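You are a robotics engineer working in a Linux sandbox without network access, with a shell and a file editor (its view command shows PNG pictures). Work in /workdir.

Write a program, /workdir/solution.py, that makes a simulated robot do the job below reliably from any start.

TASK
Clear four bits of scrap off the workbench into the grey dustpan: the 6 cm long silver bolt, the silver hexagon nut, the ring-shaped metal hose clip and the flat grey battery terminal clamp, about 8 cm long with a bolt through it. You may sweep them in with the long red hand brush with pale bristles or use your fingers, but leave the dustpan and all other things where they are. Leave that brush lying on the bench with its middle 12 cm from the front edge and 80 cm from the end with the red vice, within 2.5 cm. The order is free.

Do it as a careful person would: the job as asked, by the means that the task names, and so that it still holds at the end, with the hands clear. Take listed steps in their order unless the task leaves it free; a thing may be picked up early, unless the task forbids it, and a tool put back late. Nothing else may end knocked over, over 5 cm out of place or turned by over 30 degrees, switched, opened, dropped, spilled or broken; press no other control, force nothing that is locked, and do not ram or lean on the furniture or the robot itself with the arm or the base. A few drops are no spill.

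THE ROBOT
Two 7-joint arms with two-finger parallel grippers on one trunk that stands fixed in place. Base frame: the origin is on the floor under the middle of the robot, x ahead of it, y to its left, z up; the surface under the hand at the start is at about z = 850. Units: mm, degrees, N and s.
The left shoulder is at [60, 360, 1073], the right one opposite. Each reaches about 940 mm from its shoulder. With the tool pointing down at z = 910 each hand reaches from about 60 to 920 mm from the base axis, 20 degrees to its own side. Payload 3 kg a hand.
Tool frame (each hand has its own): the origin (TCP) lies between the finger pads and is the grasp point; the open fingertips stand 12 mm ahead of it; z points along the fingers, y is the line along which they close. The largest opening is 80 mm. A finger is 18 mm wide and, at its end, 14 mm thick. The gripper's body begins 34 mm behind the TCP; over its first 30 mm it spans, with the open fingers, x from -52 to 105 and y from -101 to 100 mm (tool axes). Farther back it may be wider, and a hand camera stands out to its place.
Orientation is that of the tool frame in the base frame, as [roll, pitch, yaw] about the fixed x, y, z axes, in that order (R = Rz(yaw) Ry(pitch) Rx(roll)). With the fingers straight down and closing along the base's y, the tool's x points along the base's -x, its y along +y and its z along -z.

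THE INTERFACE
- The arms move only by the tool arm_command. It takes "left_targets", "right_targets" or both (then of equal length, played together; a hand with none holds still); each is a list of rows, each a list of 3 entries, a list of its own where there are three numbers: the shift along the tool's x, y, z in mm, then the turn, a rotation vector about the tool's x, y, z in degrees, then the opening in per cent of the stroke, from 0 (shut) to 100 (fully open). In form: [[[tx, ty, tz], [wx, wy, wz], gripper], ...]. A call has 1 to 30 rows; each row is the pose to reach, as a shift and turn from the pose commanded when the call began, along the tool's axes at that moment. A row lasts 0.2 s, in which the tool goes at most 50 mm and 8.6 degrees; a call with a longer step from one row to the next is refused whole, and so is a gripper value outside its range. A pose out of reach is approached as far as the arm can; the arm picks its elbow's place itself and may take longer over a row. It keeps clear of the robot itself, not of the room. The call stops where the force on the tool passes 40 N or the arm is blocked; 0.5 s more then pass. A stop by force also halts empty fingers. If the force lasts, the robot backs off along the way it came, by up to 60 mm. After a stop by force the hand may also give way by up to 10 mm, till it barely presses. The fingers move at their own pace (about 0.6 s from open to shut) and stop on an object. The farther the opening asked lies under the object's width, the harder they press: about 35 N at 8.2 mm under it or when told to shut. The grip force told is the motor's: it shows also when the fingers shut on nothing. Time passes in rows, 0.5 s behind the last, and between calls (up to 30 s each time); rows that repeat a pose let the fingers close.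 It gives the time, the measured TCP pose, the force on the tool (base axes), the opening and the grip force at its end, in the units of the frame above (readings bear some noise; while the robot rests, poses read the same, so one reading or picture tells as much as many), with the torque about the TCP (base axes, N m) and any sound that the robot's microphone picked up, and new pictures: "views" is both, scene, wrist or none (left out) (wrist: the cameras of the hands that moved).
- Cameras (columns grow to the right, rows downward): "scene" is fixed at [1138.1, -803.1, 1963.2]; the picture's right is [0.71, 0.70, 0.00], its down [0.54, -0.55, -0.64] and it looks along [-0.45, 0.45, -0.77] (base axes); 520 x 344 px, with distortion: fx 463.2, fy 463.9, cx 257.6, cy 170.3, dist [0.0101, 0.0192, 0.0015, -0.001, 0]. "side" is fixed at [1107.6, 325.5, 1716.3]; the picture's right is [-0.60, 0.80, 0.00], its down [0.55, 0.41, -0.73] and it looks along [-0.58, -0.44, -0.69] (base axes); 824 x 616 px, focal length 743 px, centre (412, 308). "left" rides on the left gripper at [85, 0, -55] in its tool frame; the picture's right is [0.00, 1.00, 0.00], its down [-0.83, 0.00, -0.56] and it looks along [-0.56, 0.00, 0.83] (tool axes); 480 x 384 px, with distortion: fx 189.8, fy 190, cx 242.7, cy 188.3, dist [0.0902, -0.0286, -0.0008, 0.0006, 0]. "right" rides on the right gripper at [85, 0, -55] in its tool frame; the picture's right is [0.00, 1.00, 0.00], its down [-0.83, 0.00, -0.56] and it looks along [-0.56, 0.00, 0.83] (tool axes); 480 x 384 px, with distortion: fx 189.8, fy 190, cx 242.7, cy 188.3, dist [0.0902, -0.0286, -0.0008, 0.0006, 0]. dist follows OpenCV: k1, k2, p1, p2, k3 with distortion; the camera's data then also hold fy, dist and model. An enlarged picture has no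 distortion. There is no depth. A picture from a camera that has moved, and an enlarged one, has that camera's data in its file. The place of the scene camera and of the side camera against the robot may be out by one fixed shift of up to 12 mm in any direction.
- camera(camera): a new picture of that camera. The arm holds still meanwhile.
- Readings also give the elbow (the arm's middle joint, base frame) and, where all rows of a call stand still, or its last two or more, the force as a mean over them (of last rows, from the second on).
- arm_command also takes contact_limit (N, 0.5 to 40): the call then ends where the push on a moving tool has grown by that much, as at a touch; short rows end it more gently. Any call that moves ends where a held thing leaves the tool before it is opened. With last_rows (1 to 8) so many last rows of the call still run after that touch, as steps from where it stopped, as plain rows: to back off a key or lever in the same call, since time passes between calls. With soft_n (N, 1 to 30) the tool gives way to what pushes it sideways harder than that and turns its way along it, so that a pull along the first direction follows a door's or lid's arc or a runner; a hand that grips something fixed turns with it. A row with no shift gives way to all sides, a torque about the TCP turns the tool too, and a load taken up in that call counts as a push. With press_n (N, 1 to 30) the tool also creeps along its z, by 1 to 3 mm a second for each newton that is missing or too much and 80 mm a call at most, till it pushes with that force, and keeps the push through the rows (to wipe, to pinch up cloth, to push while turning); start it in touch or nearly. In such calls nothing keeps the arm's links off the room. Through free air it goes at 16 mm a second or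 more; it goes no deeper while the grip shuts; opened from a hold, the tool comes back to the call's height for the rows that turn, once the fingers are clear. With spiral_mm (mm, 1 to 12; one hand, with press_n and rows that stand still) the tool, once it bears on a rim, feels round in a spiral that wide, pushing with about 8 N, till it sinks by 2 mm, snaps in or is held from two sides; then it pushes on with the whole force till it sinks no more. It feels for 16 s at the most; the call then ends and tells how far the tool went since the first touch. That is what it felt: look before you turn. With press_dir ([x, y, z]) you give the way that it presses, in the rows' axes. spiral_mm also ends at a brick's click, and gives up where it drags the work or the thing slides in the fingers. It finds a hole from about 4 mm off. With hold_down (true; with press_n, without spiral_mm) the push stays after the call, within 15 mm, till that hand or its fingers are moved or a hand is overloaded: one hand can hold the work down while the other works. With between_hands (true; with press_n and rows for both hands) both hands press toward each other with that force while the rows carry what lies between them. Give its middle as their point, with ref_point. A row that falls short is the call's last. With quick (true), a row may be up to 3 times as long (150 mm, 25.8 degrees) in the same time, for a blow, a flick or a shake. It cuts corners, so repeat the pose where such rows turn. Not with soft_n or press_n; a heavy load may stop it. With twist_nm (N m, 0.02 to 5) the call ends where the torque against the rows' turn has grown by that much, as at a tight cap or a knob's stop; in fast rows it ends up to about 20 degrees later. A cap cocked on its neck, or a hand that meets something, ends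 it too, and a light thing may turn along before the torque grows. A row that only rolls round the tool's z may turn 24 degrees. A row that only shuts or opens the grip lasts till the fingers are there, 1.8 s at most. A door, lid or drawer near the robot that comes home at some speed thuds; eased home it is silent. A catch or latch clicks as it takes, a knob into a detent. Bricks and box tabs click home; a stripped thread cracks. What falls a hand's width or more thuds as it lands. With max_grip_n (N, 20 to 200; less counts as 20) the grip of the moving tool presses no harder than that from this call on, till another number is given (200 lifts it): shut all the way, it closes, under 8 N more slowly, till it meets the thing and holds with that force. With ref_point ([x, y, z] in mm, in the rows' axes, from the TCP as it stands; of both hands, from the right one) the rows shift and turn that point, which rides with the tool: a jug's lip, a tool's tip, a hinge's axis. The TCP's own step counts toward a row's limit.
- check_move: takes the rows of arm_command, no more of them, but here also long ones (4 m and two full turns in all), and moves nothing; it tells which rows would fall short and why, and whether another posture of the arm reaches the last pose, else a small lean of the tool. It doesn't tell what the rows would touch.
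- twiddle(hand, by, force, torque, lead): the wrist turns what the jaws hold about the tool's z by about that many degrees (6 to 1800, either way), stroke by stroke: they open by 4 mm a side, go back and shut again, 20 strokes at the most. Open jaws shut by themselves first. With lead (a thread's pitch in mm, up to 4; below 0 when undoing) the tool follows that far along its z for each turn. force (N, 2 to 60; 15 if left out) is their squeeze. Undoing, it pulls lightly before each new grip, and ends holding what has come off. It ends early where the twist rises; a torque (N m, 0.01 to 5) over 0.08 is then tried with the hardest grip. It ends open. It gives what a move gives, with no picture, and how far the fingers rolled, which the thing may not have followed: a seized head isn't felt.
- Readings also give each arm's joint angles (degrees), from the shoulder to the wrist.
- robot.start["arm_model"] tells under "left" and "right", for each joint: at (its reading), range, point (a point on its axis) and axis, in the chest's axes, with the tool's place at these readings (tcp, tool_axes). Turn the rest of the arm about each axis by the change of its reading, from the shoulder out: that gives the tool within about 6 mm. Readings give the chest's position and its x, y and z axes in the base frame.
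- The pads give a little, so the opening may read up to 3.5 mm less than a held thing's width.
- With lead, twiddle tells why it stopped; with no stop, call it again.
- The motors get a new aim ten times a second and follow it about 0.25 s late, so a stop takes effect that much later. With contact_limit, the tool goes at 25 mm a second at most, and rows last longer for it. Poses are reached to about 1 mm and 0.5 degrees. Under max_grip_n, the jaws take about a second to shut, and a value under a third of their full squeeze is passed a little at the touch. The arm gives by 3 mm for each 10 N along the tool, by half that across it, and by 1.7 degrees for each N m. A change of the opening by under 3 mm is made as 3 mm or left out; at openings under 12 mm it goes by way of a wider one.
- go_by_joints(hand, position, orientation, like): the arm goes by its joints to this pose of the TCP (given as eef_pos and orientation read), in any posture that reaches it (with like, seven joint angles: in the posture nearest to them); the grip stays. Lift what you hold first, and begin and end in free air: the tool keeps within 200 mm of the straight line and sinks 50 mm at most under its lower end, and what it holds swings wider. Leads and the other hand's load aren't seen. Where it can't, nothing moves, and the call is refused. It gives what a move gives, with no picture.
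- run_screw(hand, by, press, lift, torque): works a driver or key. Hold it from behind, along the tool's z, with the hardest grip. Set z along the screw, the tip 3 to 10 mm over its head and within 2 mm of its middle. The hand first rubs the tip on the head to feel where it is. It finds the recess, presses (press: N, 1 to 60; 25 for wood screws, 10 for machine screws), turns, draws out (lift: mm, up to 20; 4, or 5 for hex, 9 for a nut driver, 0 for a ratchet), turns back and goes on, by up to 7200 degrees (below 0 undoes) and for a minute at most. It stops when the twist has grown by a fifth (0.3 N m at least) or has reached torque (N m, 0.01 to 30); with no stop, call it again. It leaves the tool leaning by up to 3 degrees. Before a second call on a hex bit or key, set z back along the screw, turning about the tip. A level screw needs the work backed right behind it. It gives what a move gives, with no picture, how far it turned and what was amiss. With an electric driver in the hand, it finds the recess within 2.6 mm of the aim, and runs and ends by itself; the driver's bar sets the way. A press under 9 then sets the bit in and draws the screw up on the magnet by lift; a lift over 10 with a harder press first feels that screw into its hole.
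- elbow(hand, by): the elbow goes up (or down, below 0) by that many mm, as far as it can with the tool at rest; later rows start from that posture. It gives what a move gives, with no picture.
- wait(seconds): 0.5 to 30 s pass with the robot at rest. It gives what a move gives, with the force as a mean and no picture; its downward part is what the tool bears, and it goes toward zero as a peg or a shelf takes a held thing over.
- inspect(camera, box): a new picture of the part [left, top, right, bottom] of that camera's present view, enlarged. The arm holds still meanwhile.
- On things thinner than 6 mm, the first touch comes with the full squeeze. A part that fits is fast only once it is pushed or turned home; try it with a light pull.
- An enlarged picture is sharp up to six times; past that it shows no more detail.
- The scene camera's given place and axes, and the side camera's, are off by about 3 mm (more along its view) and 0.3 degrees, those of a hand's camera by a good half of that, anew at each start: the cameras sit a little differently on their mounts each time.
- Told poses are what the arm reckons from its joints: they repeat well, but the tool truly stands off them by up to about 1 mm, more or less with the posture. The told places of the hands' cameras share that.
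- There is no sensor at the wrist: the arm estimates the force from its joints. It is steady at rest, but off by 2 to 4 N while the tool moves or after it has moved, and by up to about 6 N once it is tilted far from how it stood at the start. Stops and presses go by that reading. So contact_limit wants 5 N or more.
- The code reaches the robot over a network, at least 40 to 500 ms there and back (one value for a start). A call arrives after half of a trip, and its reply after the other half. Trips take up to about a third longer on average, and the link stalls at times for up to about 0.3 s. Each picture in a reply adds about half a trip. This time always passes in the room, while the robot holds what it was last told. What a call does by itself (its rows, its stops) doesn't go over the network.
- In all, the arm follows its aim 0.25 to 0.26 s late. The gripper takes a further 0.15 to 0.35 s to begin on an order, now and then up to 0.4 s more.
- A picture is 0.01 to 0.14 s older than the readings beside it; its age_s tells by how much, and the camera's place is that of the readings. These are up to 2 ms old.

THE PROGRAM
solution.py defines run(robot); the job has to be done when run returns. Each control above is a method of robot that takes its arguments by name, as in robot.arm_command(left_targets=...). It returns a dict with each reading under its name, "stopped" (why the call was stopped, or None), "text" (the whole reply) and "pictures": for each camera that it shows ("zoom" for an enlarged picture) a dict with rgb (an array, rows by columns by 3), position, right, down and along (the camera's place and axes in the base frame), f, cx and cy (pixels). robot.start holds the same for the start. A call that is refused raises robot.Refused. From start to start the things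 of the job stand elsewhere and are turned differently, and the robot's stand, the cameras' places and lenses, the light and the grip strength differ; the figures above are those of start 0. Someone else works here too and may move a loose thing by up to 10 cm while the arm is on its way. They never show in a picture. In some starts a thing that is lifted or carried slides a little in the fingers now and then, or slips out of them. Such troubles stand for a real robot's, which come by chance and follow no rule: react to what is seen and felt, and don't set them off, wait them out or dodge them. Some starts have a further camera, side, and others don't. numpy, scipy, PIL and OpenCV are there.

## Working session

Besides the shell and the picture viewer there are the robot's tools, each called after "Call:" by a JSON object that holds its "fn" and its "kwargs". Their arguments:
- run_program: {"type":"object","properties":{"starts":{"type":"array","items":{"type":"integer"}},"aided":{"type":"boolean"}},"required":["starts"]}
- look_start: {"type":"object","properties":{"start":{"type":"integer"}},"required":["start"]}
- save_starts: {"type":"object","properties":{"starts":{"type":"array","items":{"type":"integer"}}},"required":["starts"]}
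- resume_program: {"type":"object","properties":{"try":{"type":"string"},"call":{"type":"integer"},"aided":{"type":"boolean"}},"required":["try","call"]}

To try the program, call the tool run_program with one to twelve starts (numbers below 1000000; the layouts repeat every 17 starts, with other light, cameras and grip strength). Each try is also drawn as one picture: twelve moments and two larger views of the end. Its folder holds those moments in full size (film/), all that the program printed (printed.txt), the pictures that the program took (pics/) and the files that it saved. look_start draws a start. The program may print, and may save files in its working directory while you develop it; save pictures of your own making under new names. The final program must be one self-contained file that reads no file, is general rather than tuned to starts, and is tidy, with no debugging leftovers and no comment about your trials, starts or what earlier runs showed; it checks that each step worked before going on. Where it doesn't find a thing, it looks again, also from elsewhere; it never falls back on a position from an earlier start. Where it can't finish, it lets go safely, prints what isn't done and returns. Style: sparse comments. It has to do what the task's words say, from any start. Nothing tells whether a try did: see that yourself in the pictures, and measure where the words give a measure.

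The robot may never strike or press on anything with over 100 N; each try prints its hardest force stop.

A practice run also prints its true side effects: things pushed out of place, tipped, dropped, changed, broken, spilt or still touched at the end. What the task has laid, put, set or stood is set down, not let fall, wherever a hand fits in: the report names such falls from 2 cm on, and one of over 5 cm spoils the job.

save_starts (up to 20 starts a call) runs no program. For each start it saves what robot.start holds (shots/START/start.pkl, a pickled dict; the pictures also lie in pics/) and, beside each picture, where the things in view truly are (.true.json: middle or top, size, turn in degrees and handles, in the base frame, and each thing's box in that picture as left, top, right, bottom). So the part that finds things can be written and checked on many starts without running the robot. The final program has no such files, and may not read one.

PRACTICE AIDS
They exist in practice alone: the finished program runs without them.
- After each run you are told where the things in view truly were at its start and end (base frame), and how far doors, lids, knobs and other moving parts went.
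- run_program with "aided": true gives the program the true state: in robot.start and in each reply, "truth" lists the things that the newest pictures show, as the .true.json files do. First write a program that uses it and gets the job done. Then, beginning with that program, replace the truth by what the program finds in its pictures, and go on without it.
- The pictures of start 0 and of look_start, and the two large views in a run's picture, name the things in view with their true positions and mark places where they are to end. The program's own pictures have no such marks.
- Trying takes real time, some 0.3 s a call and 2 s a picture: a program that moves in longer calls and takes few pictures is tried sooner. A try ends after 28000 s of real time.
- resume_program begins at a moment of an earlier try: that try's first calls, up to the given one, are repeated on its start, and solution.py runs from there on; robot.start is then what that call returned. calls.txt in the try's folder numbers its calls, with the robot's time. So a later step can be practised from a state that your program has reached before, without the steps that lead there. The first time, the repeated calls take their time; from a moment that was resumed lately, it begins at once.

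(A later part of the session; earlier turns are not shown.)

View /workdir/runs/013_start16/film.png

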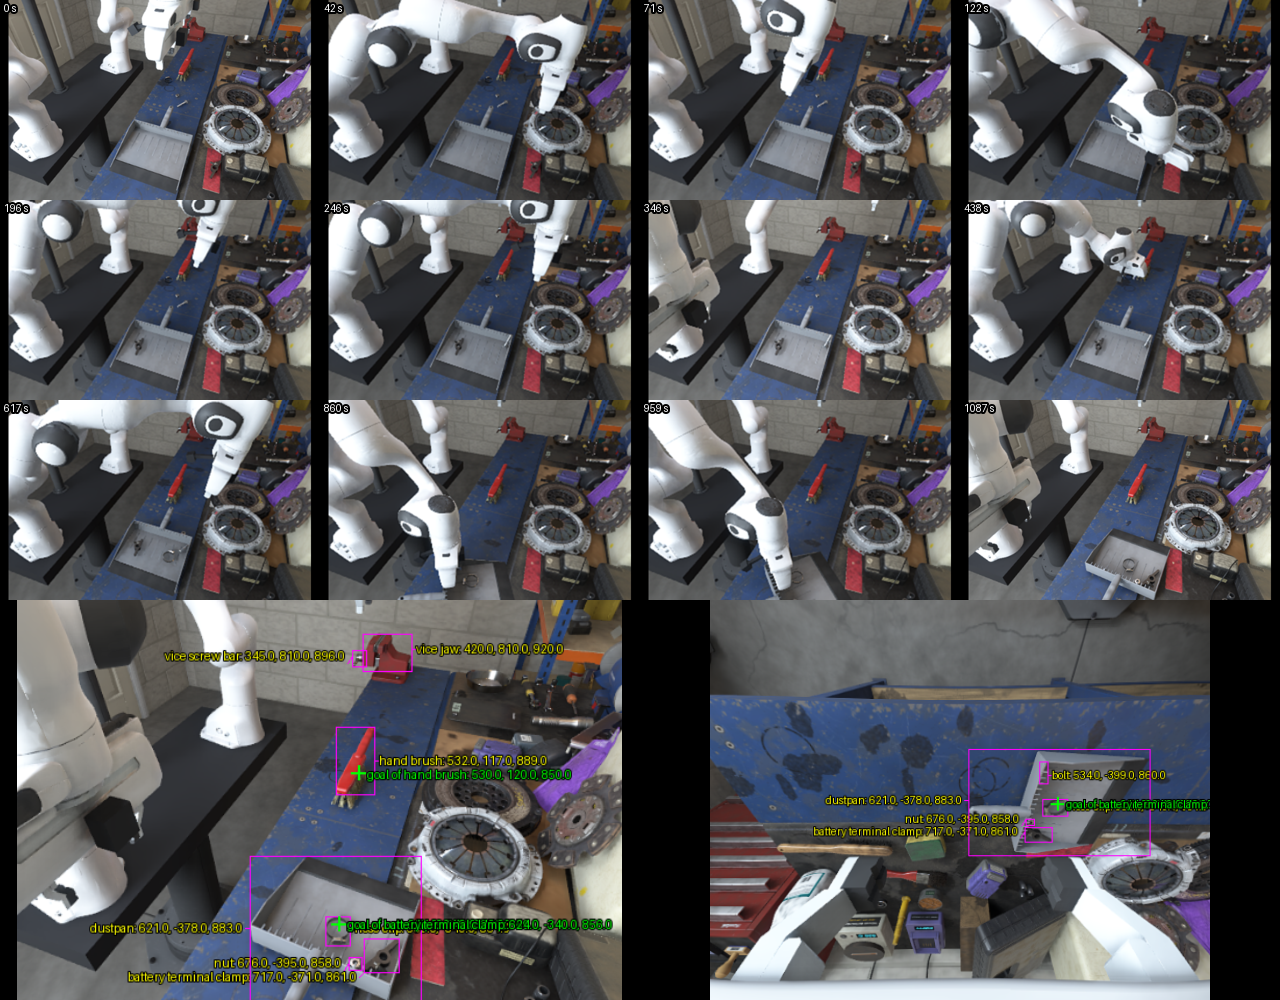

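```bash
cd /workdir && ls && wc -l p1.py p2.py p3.py && cat p1.py
```

```text
aided1.py
avg.py
boltc.pkl
build.sh
collect.py
core.py
devtail.py
ds.py
ed.py
ev.py
ev2.py
ev3.py
ev4.py
ev5.py
ev_events.py
exp1.py
exp2.py
exp3.py
explore_head.py
geo.py
inpan.py
layouts.py
mont.py
ob.py
old
p1.py
p2.py
p3.py
pics
plantest.py
rel.py
rel2.py
rep.py
runs
shots
show.py
solution.py
st1.py
st2.py
start0
truth.py
v1.py
v2.py
v3.py
v4.py
v5.py
vision.py
  312 p1.py
  178 p2.py
  350 p3.py
  840 total
"""Put four bits of scrap into the dustpan and lay the hand brush at its place.

Units are mm and degrees in the base frame. A pose is [x, y, z, yaw, pitch];
with yaw and pitch 0 the fingers point down and the hand camera is on the robot's side.
"""
from dataclasses import dataclass, replace
from functools import cache
from itertools import combinations, product

import cv2
import numpy as np
from scipy import fft, ndimage, optimize
from scipy.spatial.transform import Rotation

BENCH = 850.0
STRIP = 290  # depth of the clear blue strip along the bench's front
MATS = 3.0  # thickness of the mats and card behind the strip
PAN_FLOOR = 3.5
BRUSH_FROM_FRONT, BRUSH_FROM_END, BRUSH_TOLERANCE = 120, 800, 25


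def wrap(angle):
    return (angle + 180) % 360 - 180


def turn(angle):
    c, s = np.cos(np.radians(angle)), np.sin(np.radians(angle))
    return np.array([[c, -s], [s, c]])


def distance(a, b):
    return np.hypot(a[0] - b[0], a[1] - b[1])


# Shapes

def line(*corners, z, step=1.0):
    """Outline points [x, y, outward normal, foot, top] along a counter-clockwise chain of corners."""
    points = []
    for a, b in zip(np.array(corners[:-1], float), np.array(corners[1:], float)):
        count = max(1, round(distance(a, b) / step))
        normal = np.degrees(np.arctan2(*(b - a)[::-1])) - 90
        points += [[*(a + (b - a) * (k + 0.5) / count), normal, *np.broadcast_to(z, 2)] for k in range(count)]
    return points


def arc(x, y, radius, first=0, last=360, *, z, step=1.0):
    return [[*([x, y] + turn(a) @ [radius, 0]), a, *np.broadcast_to(z, 2)]
            for a in np.arange(first, last, np.degrees(step / radius))]


def both_sides(points):
    return points + [[x, -y, -normal, foot, top] for x, y, normal, foot, top in points]


@dataclass
class Hold:
    """A way to grip a thing, in its own frame."""
    point: tuple
    direction: float
    width: float
    cost: float = 0
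    skews: tuple = (0,)  # the closing fingers turn the thing straight
    heights: tuple = (1.5,)  # of the fingertips over its foot
    lean: float = 0  # of the hand, toward the thing's +x


@dataclass(eq=False)
class Shape:
    name: str
    outline: list  # parts that must all show
    blocks: list  # the room it takes: x from, x to, y from, y to, height
    holds: list
    sure: tuple  # the least score that counts as a sighting, on the bench and on the pan's grey
    res: float
    yaws: range
    sides: tuple = (1,)
    thread: float = 0
    red: bool = False
    toppled: 'Shape' = None


NUT = Shape(
    'nut',
    [line(*[turn(a) @ [9.7, 0] for a in range(0, 361, 60)], z=8), arc(0, 0, 4.25, z=8, step=0.7)],
    [(-9, 9, -9, 9, 8)],
    [Hold((0, 0), a, 17, skews=(0, -20, 20)) for a in (30, 90, 150)],
    sure=(0.74, 0.66), res=0.5, yaws=range(0, 60, 10))
CLIP = Shape(
    'hose clip',
    [arc(0, 0, 20.5, z=10), line((-8, -21), (-8, -28), (8, -28), (8.5, -26.5), (14.5, -26.5), (14.5, -22), z=10)],
    [(-21, 21, -14, 14, 10), (-15, 15, -28, 21, 12)],
    [Hold((0, 0), a, 41, abs(a) / 30, heights=(1.5, 4)) for a in range(-30, 31, 15)] + [Hold((0, -4), 90, 49, 3)],
    sure=(0.6, 0.48), res=0.5, yaws=range(0, 360, 8), sides=(1, -1))
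BOLT = Shape(
    'bolt',
    [line((-19, -4.4), (27, -4.4), z=7), line((27, 4.4), (-19, 4.4), z=7), line((28.5, -3), (28.5, 3), z=7),
     line((-29, 6), (-29, -6), z=13) + both_sides(line((-22.5, 5), (-22.5, 8), z=13))],
    [(-29, -22, -10, 10, 18), (-22, 29, -5, 5, 13)],
    [Hold((x, 0), 90, 9, cost, skews=(0, -20, 20, -35, 35)) for x, cost in ((-6, 0), (8, 2))] + [Hold((0, 0), 0, 57, 4)],
    sure=(0.4, 0.23), res=1.0, yaws=range(0, 360, 5), thread=1.5)
RING, ARM = (0, 12.5), (7.5, 12.5)
CLAMP = Shape(
    'battery terminal clamp',
    [arc(-1.5, -1, 6.8, z=12.5),
     arc(-1.5, -1, 12.3, -140, -15, z=RING) + arc(-1.5, -1, 12.3, 45, 115, z=RING),
     line((12, -2.8), (35, -6.4), z=ARM) + arc(35.5, -2, 4.4, -98, 82, z=ARM) + line((36, 2.4), (10, 6.4), z=ARM),
     line((-8, 9.2), (-34, 13), z=ARM) + arc(-34.5, 8.6, 4.4, 82, 262, z=ARM)
     + line((-22.5, -8), (-22.5, -21), (-15, -21), (-15, -10), z=7.5)],
    [(-40, 12, -14, 14, 13), (12, 40, -8, 7, 13), (-24, -14, -22, -14, 13)],
    [Hold((24, -2), 82, 12, skews=(0, -25, 25), heights=(2.5, 6), lean=15), Hold((-1, -1), 82, 25, 2, heights=(2.5, 6))],
    sure=(0.5, 0.45), res=0.8, yaws=range(0, 360, 4), sides=(1, -1))
PAN = Shape(
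    'dustpan',
    [line((171, -119), (171, 119), z=1, step=4), line((125, -112), (125, 112), z=1, step=4),
     both_sides(line((-42, 0), (-42, 120), (10, 121), z=48, step=4) + line((35, 121), (65, 121), z=36, step=4)
                + line((125, 121), (170, 121), z=1, step=4)),
     both_sides(line((-50, 12.5), (-160, 12.5), z=55, step=4) + arc(-159, 0, 12, 90, 180, z=55, step=4))],
    [(-44, -32, -124, 124, 50), (-172, -38, -14, 14, 64), (119, 135, -120, 120, 7)]
    + [(x, end, y - 4, y + 4, min(50, 52 - x / 3))
       for x, end in zip((-40, 15, 25, 35, 50, 80, 120), (15, 25, 35, 50, 80, 120, 160)) for y in (-120, 120)],
    [], sure=(0.53, 0.53), res=2.0, yaws=range(0, 360, 3))
HEAD = (142, 0), (142, 12), (95, 17.5), (-19, 17.5), (-19, 11)
HANDLE = (-23, 10.5), (-134, 11.5), (-142, 4), (-142, 0)
BRUSH = Shape(
    'brush',
    [both_sides(line(*HEAD, z=58, step=3)), both_sides(line(*HANDLE, z=68, step=3))],
    [(-20, 142, -19, 19, 65), (-16, 142, -26, 26, 25), (-142, 8, -12, 12, 78)],
    [Hold((x, 0), 90, 36, abs(x - 40) / 20, heights=(37, 45, 51)) for x in (30, 40, 60)],
    sure=(0.52, 0.52), res=2.0, yaws=range(0, 360, 2), red=True)
BRUSH.toppled = replace(
    BRUSH,
    outline=[both_sides(line(*HEAD, z=10, step=3)), both_sides(line(*HANDLE, z=12, step=3))],
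    blocks=[(-20, 142, -26, 26, 72), (-142, -20, -12, 12, 26)],
    holds=[Hold((x, 0), 90, 22, abs(x - 40) / 20, heights=(34, 42)) for x in (20, 40, 60)])
SCRAP = NUT, CLIP, BOLT, CLAMP


@dataclass
class Thing:
    shape: Shape
    xy: np.ndarray
    yaw: float
    base: float = BENCH
    side: int = 1  # -1 when it lies upside down
    score: float = 0

    def frame(self):
        return turn(self.yaw) * [1, self.side]

    def to_base(self, points):
        return np.asarray(points) @ self.frame().T + self.xy

    def to_own(self, points):
        return (points - self.xy) @ self.frame()


# Seeing

def project(pic, points):
    rays = points - pic['position']
    depth = np.maximum(rays @ pic['along'], 1)
    x, y = (np.clip(rays @ pic[axis] / depth, -1.6, 1.6) for axis in ('right', 'down'))
    k1, k2, p1, p2, k3 = pic.get('dist', np.zeros(5))
    r2 = x * x + y * y
    k = 1 + r2 * (k1 + r2 * (k2 + r2 * k3))
    x, y = x * k + 2 * p1 * x * y + p2 * (r2 + 2 * x * x), y * k + p1 * (r2 + 2 * y * y) + 2 * p2 * x * y
    return pic['cx'] + pic['f'] * x, pic['cy'] + pic.get('fy', pic['f']) * y


def blur(image, sigma):
    if np.iscomplexobj(image):
        return blur(image.real, sigma) + 1j * blur(image.imag, sigma)
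    return cv2.GaussianBlur(np.ascontiguousarray(image), (0, 0), sigma)


def grid(corner, size, res):
    return corner + res * np.moveaxis(np.indices(size), 0, -1)


def top_view(pic, points, z, res):
    """The picture's colours at a grid of points on the plane at z, and which of them it covers."""
    points = np.dstack([points, np.full(points.shape[:2], z)])
    u, v = project(pic, points)
    pixels = res * pic['f'] / np.linalg.norm(pic['position'] - points.mean((0, 1)))
    rgb = blur(pic['rgb'].astype('f4'), 0.45 * pixels)
    view = cv2.remap(rgb, u.astype('f4'), v.astype('f4'), cv2.INTER_CUBIC, borderMode=cv2.BORDER_REPLICATE)
    return view.clip(0, 255), (u > 2) & (v > 2) & (u < rgb.shape[1] - 3) & (v < rgb.shape[0] - 3)


def paint_edge(pic, xs, ys, axis, sign):
    """Where the bench's blue paint begins (sign 1) or ends (sign -1) along an axis, or None."""
    corner = np.array([xs[0], ys[0]])
    view, seen = top_view(pic, grid(corner, (int(np.ptp(xs)), int(np.ptp(ys))), 1.0), BENCH, 1.0)
    blue = sign * np.median((view[..., 2] - view[..., 0]) / (view[..., 2] + view[..., 0] + 20), 1 - axis)
    covered = ndimage.minimum_filter1d(seen.mean(1 - axis), 25, mode='constant') > 0.8
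    step = 30 * ndimage.gaussian_filter1d(blue, 12, order=1) * covered
    if step.max() < 0.08:
        return None
    near = np.abs(np.arange(len(step)) - step.argmax()) < 10
    return corner[axis] + np.where(near, ndimage.gaussian_filter1d(blue, 2, order=1), -1).argmax()


def tall_points(pics, centre, half, res=1.5):
    """Points on whatever stands well above the bench, from the heights at which the pictures agree."""
    eye, levels = pics[0]['position'], BENCH + np.arange(0, 100, 3)
    rays = (grid(centre - half, [int(2 * half / res)] * 2, res) - eye[:2]) / (eye[2] - BENCH)
    agreement = []
    for z in levels:
        details = []
        for pic in pics:
            view, seen = top_view(pic, eye[:2] + rays * (eye[2] - z), z, res)
            detail = np.log(view + 20) - blur(np.log(view + 20), 2)
            details.append(detail * (seen / np.sqrt(blur((detail ** 2).sum(-1), 2) + 1e-3))[..., None])
        agreement.append(np.min([blur((a * b).sum(-1), 2) for a, b in combinations(details, 2)], 0))
    z = levels[np.argmax(agreement, 0)]
    smooth = ndimage.morphological_gradient(z, 3) < 10
    patches, _ = ndimage.label(smooth & (np.max(agreement, 0) > 0.6) & (z > BENCH + 22))
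    large = (patches > 0) & (np.bincount(patches.ravel())[patches] > 70)
    return np.dstack([eye[:2] + rays * (eye[2] - z[..., None]), z])[large]


def edge_field(view, seen, red):
    """Crisp edges as complex numbers: twice the normal's angle, and a strength that levels off at 1."""
    if red:
        detail = 255 * np.clip((view[..., 0] - view[..., 1:].max(-1)) / (view[..., 0] + 20), 0, 0.45)
    else:
        light = 130 * np.log(view + 30)
        detail = blur(light, 0.6) - 0.7 * blur(light, 3.0)
    gx, gy = (np.atleast_3d(cv2.Sobel(detail, cv2.CV_32F, *order)) / 8 for order in ((0, 1), (1, 0)))
    edges = blur(((gx + 1j * gy) ** 2).mean(-1), 0.7)
    noise = 30 if red else 8 * np.percentile(np.abs(edges[seen]), 25) + 5
    return blur(edges / (np.abs(edges) + noise) * seen, 1.0).astype('c8')


def thread_score(pic, thing):
    """How clearly the shank shows a thread of the shape's pitch, from 0 to 1."""
    view, _ = top_view(pic, thing.to_base(grid([-19, -3], (184, 25), 0.25)), thing.base + 8, 0.25)
    light = np.log(view[..., 0].T + 30)
    power = (np.abs(np.fft.rfft((light - light.mean(1, keepdims=True)) * np.hanning(184), 1024)) ** 2).mean(0)
    off = np.abs(np.fft.rfftfreq(1024, 0.25) * thing.shape.thread - 1)
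    peak = power[off < 0.1].max()
    return peak / (peak + 5 * np.median(power[off < 0.45]) + 1e-6)


class Matcher:
    """Fits a shape's outline to the edges in a rectangle of the bench."""

    def __init__(self, pic, shape, centre, half, base):
        self.pic, self.shape, self.centre, self.base = pic, shape, np.array(centre, float), base
        self.edges = np.vstack(shape.outline)
        self.part = np.repeat(np.arange(len(shape.outline)), [len(part) for part in shape.outline])
        self.count = np.bincount(self.part)
        self.share = np.sqrt(self.count) / np.sqrt(self.count).sum()
        self.rim = int(np.hypot(*self.edges[:, :2].T).max() / shape.res) + 4
        self.size = [fft.next_fast_len(2 * int(h / shape.res + self.rim)) for h in half]
        self.corner = self.centre - shape.res * np.array(self.size) / 2
        self.fields = {}
        for z in np.unique(self.edges[:, 3:]):
            view, seen = top_view(pic, grid(self.corner, self.size, shape.res), base + z, shape.res)
            self.fields[z] = edge_field(view, seen, shape.red) if seen.any() else np.zeros(self.size, 'c8')

    def placed(self, thing):
        """The outline's offsets in cells, its doubled normals and the heights at which the camera sees it."""
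        normal = np.exp(1j * np.radians(thing.side * self.edges[:, 2] + thing.yaw))
        facing = (normal * complex(*(self.pic['position'][:2] - thing.xy)).conjugate()).real > 0
        return (self.edges[:, :2] @ thing.frame().T / self.shape.res, normal ** 2,
                np.where(facing, self.edges[:, 3], self.edges[:, 4]))

    def part_scores(self, thing):
        offsets, normals, level = self.placed(thing)
        cells = offsets + (thing.xy - self.corner) / self.shape.res
        found = np.zeros(len(cells), complex)
        for z, field in self.fields.items():
            found[level == z] = ndimage.map_coordinates(field, cells[level == z].T, order=1)
        return np.bincount(self.part, (found * normals.conj()).real) / self.count

    def candidates(self, side):
        spectra = {z: fft.fft2(field) for z, field in self.fields.items()}
        weights = (self.share / self.count)[self.part]
        best, best_yaw = np.full(self.size, -1, 'f4'), np.zeros(self.size)
        for yaw in self.shape.yaws:
            offsets, normals, level = self.placed(Thing(self.shape, self.centre, yaw, side=side))
            total = 0
            for z, spectrum in spectra.items():
                template = np.zeros(self.size, 'c8')
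                np.add.at(template, tuple(offsets[level == z].round().astype(int).T), (weights * normals)[level == z])
                total = total + spectrum * fft.fft2(template).conj()
            score = fft.ifft2(total).real
            best_yaw[score > best] = yaw
            best = np.maximum(best, score)
        inner = np.s_[self.rim:-self.rim, self.rim:-self.rim]
        peaks = np.argwhere((best == ndimage.maximum_filter(best, 15))[inner]) + self.rim
        return [Thing(self.shape, self.corner + self.shape.res * cell, best_yaw[tuple(cell)], self.base, side)
                for cell in peaks[np.argsort(-best[tuple(peaks.T)])[:5]]]

    def refine(self, thing):
        def moved(by):
            return replace(thing, xy=thing.xy + by[:2], yaw=wrap(thing.yaw + by[2]))

        simplex = np.vstack([np.zeros(3), np.diag([self.shape.res, self.shape.res, self.shape.yaws.step / 2])])
        fit = moved(optimize.minimize(
            lambda by: -self.part_scores(moved(by)) @ self.share, simplex[0], method='Nelder-Mead',
            options=dict(initial_simplex=simplex, xatol=0.1, fatol=0.002)).x)
        fit.score = np.exp(np.log(np.maximum(self.part_scores(fit), 0.02)).mean())
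        if self.shape.thread:
            fit.score *= thread_score(self.pic, fit)
        return fit

    def best(self):
        fits = [self.refine(thing) for side in self.shape.sides for thing in self.candidates(side)]
        return max(fits, key=lambda fit: fit.score, default=Thing(self.shape, self.centre, 0))
```

```bash
cd /workdir && cat p2.py
```

```text
# Planning

SHOULDER = {'left': np.array([60.0, 360, 1073]), 'right': np.array([60.0, -360, 1073])}
PARK = {'left': np.array([430.0, 480, 1180, 0, 0]), 'right': np.array([430.0, -560, 1180, 0, 0])}
CAMERA = np.array([85, 0, -55])
CLUTTER = (STRIP + 8, 44), (STRIP + 65, 88)  # unmeasured things behind the strip: from how far back, how tall
HOVER = BENCH + 115  # the fingertips clear everything near the strip


def tool_axes(pose):
    (cy, cp), (sy, sp) = np.cos(np.radians(pose[3:])), np.sin(np.radians(pose[3:]))
    return np.array([[-cy * cp, -sy, -cy * sp], [-sy * cp, cy, -sy * sp], [sp, 0, -cp]])


def carried(points, pose):
    return points @ tool_axes(pose).T + pose[:3]


def raised(pose, z):
    return np.r_[pose[:2], max(pose[2], z), pose[3:]]


def hand_for(xy):
    return 'left' if xy[1] > 0 else 'right'


def reaches(hand, pose):
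    along = tool_axes(pose)[:, 2]
    wrist = pose[:3] - 207 * along - SHOULDER[hand]
    depth = wrist @ along
    return abs(pose[3]) <= 110 and np.hypot(np.linalg.norm(wrist - depth * along) - 88, depth) < 700


def station(hand, spot, height):
    """A pose from which the hand's camera looks down on the spot, as steeply as the arm's reach allows."""
    back = (SHOULDER[hand][:2] - spot) / distance(SHOULDER[hand], spot)
    for away in range(0, 400, 25):
        x, y = spot + away * back
        pose = np.array([0, 0, 0, 0, max(15 - np.degrees(np.arctan2(spot[0] - x, height)), -15)])
        pose[:3] = [x, y, BENCH + height] - tool_axes(pose) @ CAMERA
        if reaches(hand, pose):
            return pose
    return None


@cache
def lattice(xs, ys, z, step=8):
    return np.array([[x, y, z] for x, y in product(*[np.linspace(a, b, int((b - a) / step) + 2) for a, b in (xs, ys)])])


BODY = np.vstack([lattice((-20, 20), (-88, 88), -33), lattice((-24, 24), (-102, 102), -44), lattice((-52, -28), (-17, 17), -39),
                  lattice((72, 108), (-14, 14), -45), lattice((-45, 45), (-45, 45), -105, 15)])


def hand_points(opening):
    finger = np.vstack([lattice((-9, 9), (0, 14), 12, 5), lattice((-10, 10), (14, 18), -6), lattice((-11, 11), (18, 26), -24)])
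    finger[:, 1] += opening / 2
    return np.vstack([BODY, finger, finger * [1, -1, 1]])


def footprint(thing):
    points = np.vstack([lattice(block[:2], block[2:4], thing.base) for block in thing.shape.blocks])
    points[:, :2] = thing.to_base(points[:, :2])
    return points


def columns(points, size=7):
    """Blocks that stand on a grid and reach up to the points."""
    tops = {tuple(point[:2] // size * size): point[2] - BENCH for point in points[points[:, 2].argsort()]}
    return [(x, x + size, y, y + size, top) for (x, y), top in tops.items()]


class Obstacles:
    """The blocks of things, and further ones in the base frame."""

    def __init__(self, things, clutter):
        groups = [(thing.xy, thing.frame(), thing.base, thing.shape.blocks) for thing in things]
        self.centres, self.frames, self.halves, self.tops = map(np.array, zip(*[
            (xy + frame @ [x0 + x1, y0 + y1] / 2, frame, [(x1 - x0) / 2, (y1 - y0) / 2], base + top)
            for xy, frame, base, blocks in groups + [(0, np.eye(2), BENCH, clutter)]
            for x0, x1, y0, y1, top in blocks]))

    def gaps(self, points):
        """How far each point lies beside and above each block."""
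        own = (points[:, :2] - self.centres[:, None]) @ self.frames
        beyond = np.abs(own) - self.halves[:, None]
        return np.maximum(beyond[..., 0], beyond[..., 1]), points[:, 2] - self.tops[:, None]

    def clearance(self, points):
        return np.maximum(*self.gaps(points)).min()


def crowding(clearance, wanted):
    return 0.2 * max(0, wanted - clearance) + 3 * np.clip(4 - clearance, 0, 10)


@dataclass
class Grasp:
    hand: str
    hold: Hold
    flip: float
    pitch: float
    height: float
    skew: float

    @property
    def opening(self):
        return min(80, self.hold.width * 1.15 + 19 + abs(self.skew) / 2)

    @property
    def release(self):
        return self.hold.width + 14

    def pose(self, thing, skew=0):
        yaw = wrap(thing.yaw + thing.side * self.hold.direction - 90 + self.flip + skew)
        pose = np.array([0, 0, 0, yaw, self.pitch], float)
        axes = tool_axes(pose)
        # A leaning finger grips with its lower corner.
        pose[:2] = thing.to_base(self.hold.point) - (axes @ [-self.pitch / 6, 0, 9])[:2]
        pose[2] = thing.base + self.height + np.abs(axes[2]) @ [9, 0, 12]
        return pose


def grasps(hand, thing, obstacles, failed):
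    """Every way for the hand to take the thing, with its cost."""
    for hold in thing.shape.holds:
        for way in product((0, 180), (0, -15, 15, 30), hold.heights, hold.skews):
            grasp = Grasp(hand, hold, *way)
            pose = grasp.pose(thing, grasp.skew)
            if not (reaches(hand, pose) and reaches(hand, raised(pose, HOVER))):
                continue
            lean = np.degrees(-tool_axes(pose)[:2, 2]) @ thing.frame() - [hold.lean, 0]
            cost = hold.cost + np.hypot(*lean) / 8 + abs(grasp.skew) / 8 + (grasp.height - hold.heights[0]) / 2
            cost += abs(pose[3]) / 100 + crowding(obstacles.clearance(carried(hand_points(grasp.opening), pose)), 14)
            cost += sum(4 * max(0, 1 - np.linalg.norm(pose - other) / 40) for other in failed)
            yield cost, grasp


def places(grasp, thing, targets, obstacles):
    """Every target at which the grasp can set the thing down, with its cost."""
    hand = hand_points(grasp.release)
    start = grasp.pose(thing)
    for cost, target in targets:
        pose = grasp.pose(target)
        if reaches(grasp.hand, pose) and reaches(grasp.hand, raised(pose, HOVER)):
            cost += crowding(obstacles.clearance(carried(hand, pose)), 12) + abs(pose[3] - start[3]) / 120
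            yield cost, target


def route(hand, start, goal, points, margin, obstacles, front):
    """Poses that carry the points low over the bench, away from its edge and over what is in the way."""
    # What is near at either end is climbed over only if the way would come nearer still.
    first, last = (obstacles.gaps(carried(points, pose))[0] - 1 for pose in (start, goal))
    berth = np.minimum(first, last.clip(9, 20))

    def lift_needed(pose):
        beside, above = obstacles.gaps(carried(points, pose))
        return np.max(margin - above[beside < berth], initial=margin)

    def through(*vias):
        corners = np.array([start[:2], *vias, goal[:2]])
        reached = np.r_[0, np.cumsum(np.hypot(*np.diff(corners, axis=0).T) + 1e-6)]
        length = reached[-1]
        along = np.linspace(0, length, int(max(length / 20, abs(goal[3] - start[3]) / 6)) + 2)
        poses = start + np.outer(np.interp(along, [min(60, length / 3), length], [0, 1]), goal - start)
        poses[:, :2] = np.transpose([np.interp(along, reached, c) for c in corners.T])
        if not all(reaches(hand, raised(pose, HOVER - 40)) and reaches(hand, pose) for pose in poses):
            return 1e6 + length, poses + [0, 0, 80, 0, 0]
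        lift = (np.array([lift_needed(pose) for pose in poses]) - np.abs(along - along[:, None])).max(1)
        poses[:, 2] += lift
        brink = np.maximum(front + 90 - poses[:, 0], 0)
        return length * np.mean(1 + (lift - margin + brink) / 12) + 10 * lift.max(), poses

    ys = np.linspace(min(start[1], goal[1]) - 140, max(start[1], goal[1]) + 140, 9)
    ways = [through()] + [through((front + x, y)) for x in (90, 160, 230, 290) for y in ys]
    return min(ways, key=lambda way: way[0])[1]
```

```bash
cd /workdir && cat p3.py
```

```text
# Moving

class Arms:
    def __init__(self, robot):
        self.robot, self.state = robot, robot.start
        self.opening = {'left': 80, 'right': 80}

    def pose(self, hand):
        axes = Rotation.from_euler('xyz', self.state[hand + '_orientation'], degrees=True).as_matrix()
        return np.r_[self.state[hand + '_eef_pos'], Rotation.from_matrix(axes * [-1, 1, -1]).as_euler('ZYX', degrees=True)[:2]]

    def width(self, hand):
        return self.state[hand + '_width']

    def holds(self, hand):
        return self.opening[hand] == 0 and self.width(hand) > 3

    def move(self, hand, *stops, step=40, **options):
        """Goes through the poses in straight lines and tells whether the hand arrived."""
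        path = [self.pose(hand)]
        for stop in stops:
            change = stop - path[-1]
            count = int(max(np.linalg.norm(change[:3]) / step, np.linalg.norm(change[3:]) / 7)) + 1
            path += list(np.linspace(path[-1], stop, count + 1)[1:])
        for first in range(1, len(path), 24):
            chunk = path[first:first + 24]
            here = self.state[hand + '_eef_pos']
            back = Rotation.from_euler('xyz', self.state[hand + '_orientation'], degrees=True).inv()
            rows = [[back.apply(pose[:3] - here).tolist(),
                     (back * Rotation.from_matrix(tool_axes(pose))).as_rotvec(degrees=True).tolist(),
                     self.opening[hand] / 0.8] for pose in chunk]
            self.state = self.robot.arm_command(**{hand + '_targets': rows}, **options)
            if self.state['stopped'] or np.linalg.norm(self.pose(hand) - chunk[-1]) > 6:
                return False
        return True

    def grip(self, hand, opening):
        self.opening[hand] = opening
        rows = [[[0, 0, 0], [0, 0, 0], opening / 0.8]] * 3
        self.state = self.robot.arm_command(**{hand + '_targets': rows}, max_grip_n=60)

    def lower(self, hand, pose):
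        """Goes down to the pose by feel and tells how far above it the hand stopped."""
        self.move(hand, pose, step=5, contact_limit=8)
        return self.pose(hand)[2] - pose[2]

    def rise(self, hand):
        return self.move(hand, raised(self.pose(hand), HOVER), step=25)

    def travel(self, hand, pose, opening=80):
        """Takes the empty hand to a pose over the bench, with the other hand out of its way."""
        other = 'left' if hand == 'right' else 'right'
        for side, goal, gap in (other, PARK[other], 80), (hand, pose, opening):
            if np.linalg.norm(self.pose(side) - goal) > 3 or self.opening[side] != gap:
                if self.pose(side)[2] < HOVER - 5 and not self.rise(side):
                    return False
                self.opening[side] = gap
                if not self.move(side, raised(self.pose(side), HOVER + 50), raised(goal, HOVER + 50), goal):
                    return False
        return True

    def picture(self, hand):
        return self.robot.camera(camera=hand)['pictures'][hand]

    def zoom(self, hand, centre, half):
        """An enlarged picture of a rectangle of the bench."""
        corners = np.array([[*(centre + np.multiply(half, signs)), BENCH + 8] for signs in product((-1, 1), repeat=2)])
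        pose = self.pose(hand)
        axes = tool_axes(pose)
        pic = dict(self.robot.start['pictures'][hand], position=carried(CAMERA, pose),
                   right=axes[:, 1], down=axes @ [-0.83, 0, -0.56], along=axes @ [-0.56, 0, 0.83])
        u, v = project(pic, corners)
        rows, columns = pic['rgb'].shape[:2]
        box = np.clip([u.min(), v.min(), u.max() + 1, v.max() + 1], [0, 0, 40, 40], [columns - 40, rows - 40, columns, rows])
        return self.robot.inspect(camera=hand, box=box.astype(int).tolist())['pictures']['zoom']


# The job

ORDER = {CLAMP: 0, BOLT: 10, CLIP: 12, NUT: 16, BRUSH: 36}  # big scrap first, unless something is in its way


@dataclass
class Plan:
    cost: float
    shape: Shape
    thing: Thing
    grasp: Grasp
    target: Thing
    obstacles: Obstacles


class Job:
    def __init__(self, robot):
        self.arms = Arms(robot)
        self.front = self.brush_goal = None
        self.things = {}  # where each shape was last seen or held
        self.missing = {PAN, BRUSH, *SCRAP}
        self.failed = []  # poses at which a grasp did not work

    def measure_bench(self):
        """Finds the front edge and the left end, where the vice stands."""
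        for x, y in (490, 620), (420, 700), (560, 540):
            self.arms.travel('left', station('left', np.array([x, y]), 410))
            pic = self.arms.picture('left')
            front = paint_edge(pic, (x - 210, x + 130), (y - 170, y + 30), 0, 1)
            end = front and paint_edge(pic, (front + STRIP - 90, front + STRIP - 10), (y, y + 530), 1, -1)
            if end:
                self.front = front
                self.brush_goal = np.array([front + BRUSH_FROM_FRONT, end - BRUSH_FROM_END])
                return True
        return False

    def over_pan(self, points, xs=(-40, 150), half_width=120):
        if PAN not in self.things:
            return False
        x, y = self.things[PAN].to_own(points).T
        return bool(np.all((xs[0] < x) & (x < xs[1]) & (np.abs(y) < half_width)))

    def behind_strip(self, xy):
        return xy[0] > self.front + STRIP + 10

    def surface(self, shape, xy):
        if shape not in SCRAP:
            return BENCH
        return BENCH + (PAN_FLOOR if self.over_pan(xy) else MATS * self.behind_strip(xy))

    def in_place(self, shape, tolerance=10):
        if shape in self.missing:
            return False
        thing = self.things[shape]
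        if shape is BRUSH:
            return distance(thing.xy, self.brush_goal) < tolerance
        return self.over_pan(thing.xy, (-32, 102), 100) and self.over_pan(footprint(thing)[:, :2], (-60, 118), 140)

    def look(self, spot, half, shapes, height):
        """Looks down on a rectangle of the bench, notes the shapes seen there and gives their best fits."""
        hand = hand_for(spot)
        pose = station(hand, spot, height)
        if pose is None:
            return []
        self.arms.travel(hand, pose)
        pic = self.arms.zoom(hand, spot, np.add(half, 35)) if shapes[0] in SCRAP else self.arms.picture(hand)
        fits = []
        for shape in shapes:
            fit = max((Matcher(pic, posture, spot, half, self.surface(shape, spot)).best()
                       for posture in (shape, shape.toppled) if posture), key=lambda fit: fit.score)
            fit.base = self.surface(shape, fit.xy)
            fit.score /= shape.sure[self.over_pan(fit.xy)]
            if fit.score >= 1:
                self.things[shape] = fit
                self.missing.discard(shape)
            fits.append(fit)
        return fits

    def spots(self, near, half, shifted):
        """The middles of rectangles that cover the bench within reach, the nearest first."""
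        xs = np.arange(self.front + half[0] * (not shifted), self.front + 440, 2 * half[0])
        ys = [y for y in half[1] * np.arange(shifted - 11, 11, 2) if abs(y) < 760]
        return sorted(map(np.array, product(xs, ys)),
                      key=lambda xy: (distance(xy, near) // 220, hand_for(xy) != hand_for(near), distance(xy, near)))

    def find(self, *wanted):
        """Looks where the things were last, then ever farther off, and all over again from other places."""
        self.missing.update(wanted)
        last = {shape: self.things[shape].xy for shape in wanted if shape in self.things}
        near = next(iter(last.values()), (self.front + STRIP / 2, 0))
        small = wanted[0] in SCRAP
        half, height = ((60, 80), 340) if small else ((150, 250), 390)
        views = [([shape], xy, height) for shape, xy in last.items()]
        views += [(wanted, xy, height - 50 * again) for again in (0, 1) for xy in self.spots(near, half, again)]
        for expected, spot, height in views:
            if self.missing.intersection(expected):
                shapes = [shape for shape in wanted if shape in self.missing]
                shapes += [shape for shape in SCRAP if small and shape not in self.missing
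                           and (np.abs(self.things[shape].xy - spot) < half).all()]
                for fit in self.look(spot, half, shapes, height):
                    if small and fit.shape in self.missing and fit.score > 0.82:
                        self.look(fit.xy, (25, 25), [fit.shape], 250)
        return self.missing.isdisjoint(wanted)

    def clutter(self, xy, measure):
        """Blocks for the things behind the strip; round a spot among them they are measured from three pictures."""
        if xy[0] < self.front + STRIP - 30:
            return [(self.front + back, 2000, -2000, 2000, top) for back, top in CLUTTER]
        blocks = [(self.front + back, 2000, *ys, top)
                  for back, top in CLUTTER for ys in ((-2000, xy[1] - 115), (xy[1] + 115, 2000))]
        hand = hand_for(xy)
        pose = station(hand, xy, 300)
        if measure and pose is not None:
            pics = []
            for aside in (0, 0), (-50, 30), (-50, -30):
                self.arms.travel(hand, pose + [*aside, 0, 0, 0])
                pics.append(self.arms.zoom(hand, xy, (150, 150)))
            blocks += [block for block in columns(tall_points(pics, xy, 150)) if self.behind_strip(block)]
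        return blocks

    def laid(self, thing, xy, yaw):
        return replace(thing, xy=xy, yaw=yaw, base=self.surface(thing.shape, xy))

    def brush_targets(self, brush, obstacles):
        for yaw, off in product((-90, 90), (0, -15, 15, -30, 30)):
            target = self.laid(brush, self.brush_goal, yaw + off)
            room = obstacles.clearance(footprint(target))
            yield abs(off) / 10 + abs(wrap(target.yaw - brush.yaw)) / 30 + crowding(room, 20), target

    def pan_targets(self, thing, obstacles):
        pan = self.things[PAN]
        for x, y, yaw in product((10, 30, 48, 64, 80), range(-80, 81, 16), range(0, 360, 15)):
            target = self.laid(thing, pan.to_base([x, y]), pan.yaw + yaw)
            points = footprint(target)
            if self.over_pan(points[:, :2], (-25, 104), 97):
                # Filling the pan from its sides leaves room for the rest.
                aside = np.abs(pan.to_own(points[:, :2])[:, 1]).min()
                yield 4 - aside / 15 + crowding(obstacles.clearance(points) - 4, 12), target

    def handover_targets(self, thing, obstacles):
        """Free spots nearer to the pan, from which the other hand can go on."""
        pan = self.things[PAN]
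        for x, y in product((100, 180), range(-500, 501, 50)):
            target = self.laid(thing, np.array([self.front + x, y]), thing.yaw)
            left = distance(target.xy, pan.xy)
            if 220 < left < distance(thing.xy, pan.xy) - 60:
                yield 12 + left / 60 + crowding(obstacles.clearance(footprint(target)) - 40, 30), target

    def plan(self, shape, clutter):
        """The cheapest way to take a thing to its place, or on the way there."""
        thing = self.things[shape]
        obstacles = Obstacles([other for other in self.things.values() if other is not thing], clutter)
        targets = list((self.brush_targets if shape is BRUSH else self.pan_targets)(thing, obstacles))
        plans = []
        for hand in SHOULDER:
            if shape in SCRAP and hand != hand_for(self.things[PAN].xy):
                spare = list(self.handover_targets(thing, obstacles))
            else:
                spare = []
            for cost, grasp in sorted(grasps(hand, thing, obstacles, self.failed), key=lambda way: way[0])[:3]:
                cost += distance(SHOULDER[hand], thing.xy) / 200
                plans += [Plan(cost + more, shape, thing, grasp, target, obstacles)
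                          for more, target in places(grasp, thing, targets + spare, obstacles)]
        return min(plans, key=lambda plan: plan.cost, default=None)

    def pick(self, thing, grasp):
        arms, hand = self.arms, grasp.hand
        pose = grasp.pose(thing, grasp.skew)
        if arms.travel(hand, raised(pose, HOVER), grasp.opening) and arms.lower(hand, pose) < 4:
            arms.grip(hand, 0)
            if abs(arms.width(hand) - grasp.hold.width) < 5:
                return True
            arms.grip(hand, grasp.opening)
        self.failed.append(pose)
        return False

    def carry(self, plan, target):
        """Takes the held thing to the target and stands it there; tells whether that worked."""
        arms, grasp, hand = self.arms, plan.grasp, plan.grasp.hand
        start, goal, now = grasp.pose(plan.thing), grasp.pose(target), arms.pose(hand)
        load = (footprint(plan.thing) - start[:3]) @ tool_axes(start)
        margin = 8 if plan.shape is BRUSH else 10 + np.hypot(*load[:, :2].T).max() / 5
        points = np.vstack([load, hand_points(grasp.hold.width)])
        poses = route(hand, np.r_[now[:2], start[2], now[3:]], goal, points, margin, plan.obstacles, self.front)
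        if not (arms.move(hand, raised(poses[0], now[2]), step=10) and arms.move(hand, *poses[1:], step=35)):
            return False
        if arms.lower(hand, goal) > 3 and arms.holds(hand):
            # What has slid in the fingers touches early and may have been dragged askew.
            arms.move(hand, arms.pose(hand) + [0, 0, 8, 0, 0], step=4)
            return arms.lower(hand, goal) < 15
        return True

    def shift(self, plan):
        """One try at taking a thing to its target; afterwards it is expected where the fingers last had it."""
        arms, grasp, hand = self.arms, plan.grasp, plan.grasp.hand
        if self.pick(plan.thing, grasp):
            for target in plan.target, plan.thing:
                if self.carry(plan, target) or not arms.holds(hand):
                    break
            pose = grasp.pose(target)
            self.things[plan.shape] = replace(target, xy=target.xy + (arms.pose(hand) - pose)[:2])
            self.let_go(hand, pose[2], grasp.release)
        arms.rise(hand)

    def let_go(self, hand, z, opening):
        arms = self.arms
        if arms.holds(hand):
            if arms.pose(hand)[2] > z + 15:
                arms.lower(hand, np.r_[arms.pose(hand)[:2], z, arms.pose(hand)[3:]])
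            arms.grip(hand, opening)

    def to_do(self, shape):
        return self.missing.isdisjoint((shape, PAN)) and not self.in_place(shape)

    def step(self):
        """Moves the next thing and checks where it ended; tells whether there was any to move."""
        plans = [self.plan(shape, self.clutter(self.things[shape].xy, measure=False))
                 for shape in ORDER if self.to_do(shape)]
        first = min(filter(None, plans), key=lambda plan: plan.cost + ORDER[plan.shape], default=None)
        if first is None:
            return False
        shape, clutter = first.shape, self.clutter(first.thing.xy, measure=True)
        if self.find(shape) and self.to_do(shape) and distance(self.things[shape].xy, first.thing.xy) < 20:
            plan = self.plan(shape, clutter)
            if plan:
                self.shift(plan)
                if shape is not BRUSH:
                    self.find(PAN)
                self.find(shape)
        return True

    def survey(self):
        self.find(PAN, BRUSH)
        self.find(*SCRAP)

    def work(self):
        if not self.measure_bench():
            return
        self.survey()
        for _ in range(30):
            if not self.step():
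                self.survey()
                if not self.step():
                    return

    def finish(self):
        for hand in PARK:
            self.let_go(hand, BENCH + 13, 80)
        self.arms.travel('left', PARK['left'])

    def undone(self):
        if self.front is None:
            return ["the bench's edges were not found, so nothing was moved"]
        notes = [f'the {shape.name} was not found' for shape in (PAN, BRUSH, *SCRAP) if shape in self.missing]
        return notes + [f'the {shape.name} is not ' + ('at its place' if shape is BRUSH else 'in the dustpan')
                        for shape in (*SCRAP, BRUSH)
                        if shape not in self.missing and not self.in_place(shape, BRUSH_TOLERANCE)]


def run(robot):
    job = Job(robot)
    try:
        job.work()
    except robot.Refused as refusal:
        print('A move was refused:', refusal)
    job.finish()
    undone = job.undone()
    if undone:
        print('Not done:', '; '.join(undone))
    else:
        print('Done: the scrap is in the dustpan and the brush is at its place.')
```

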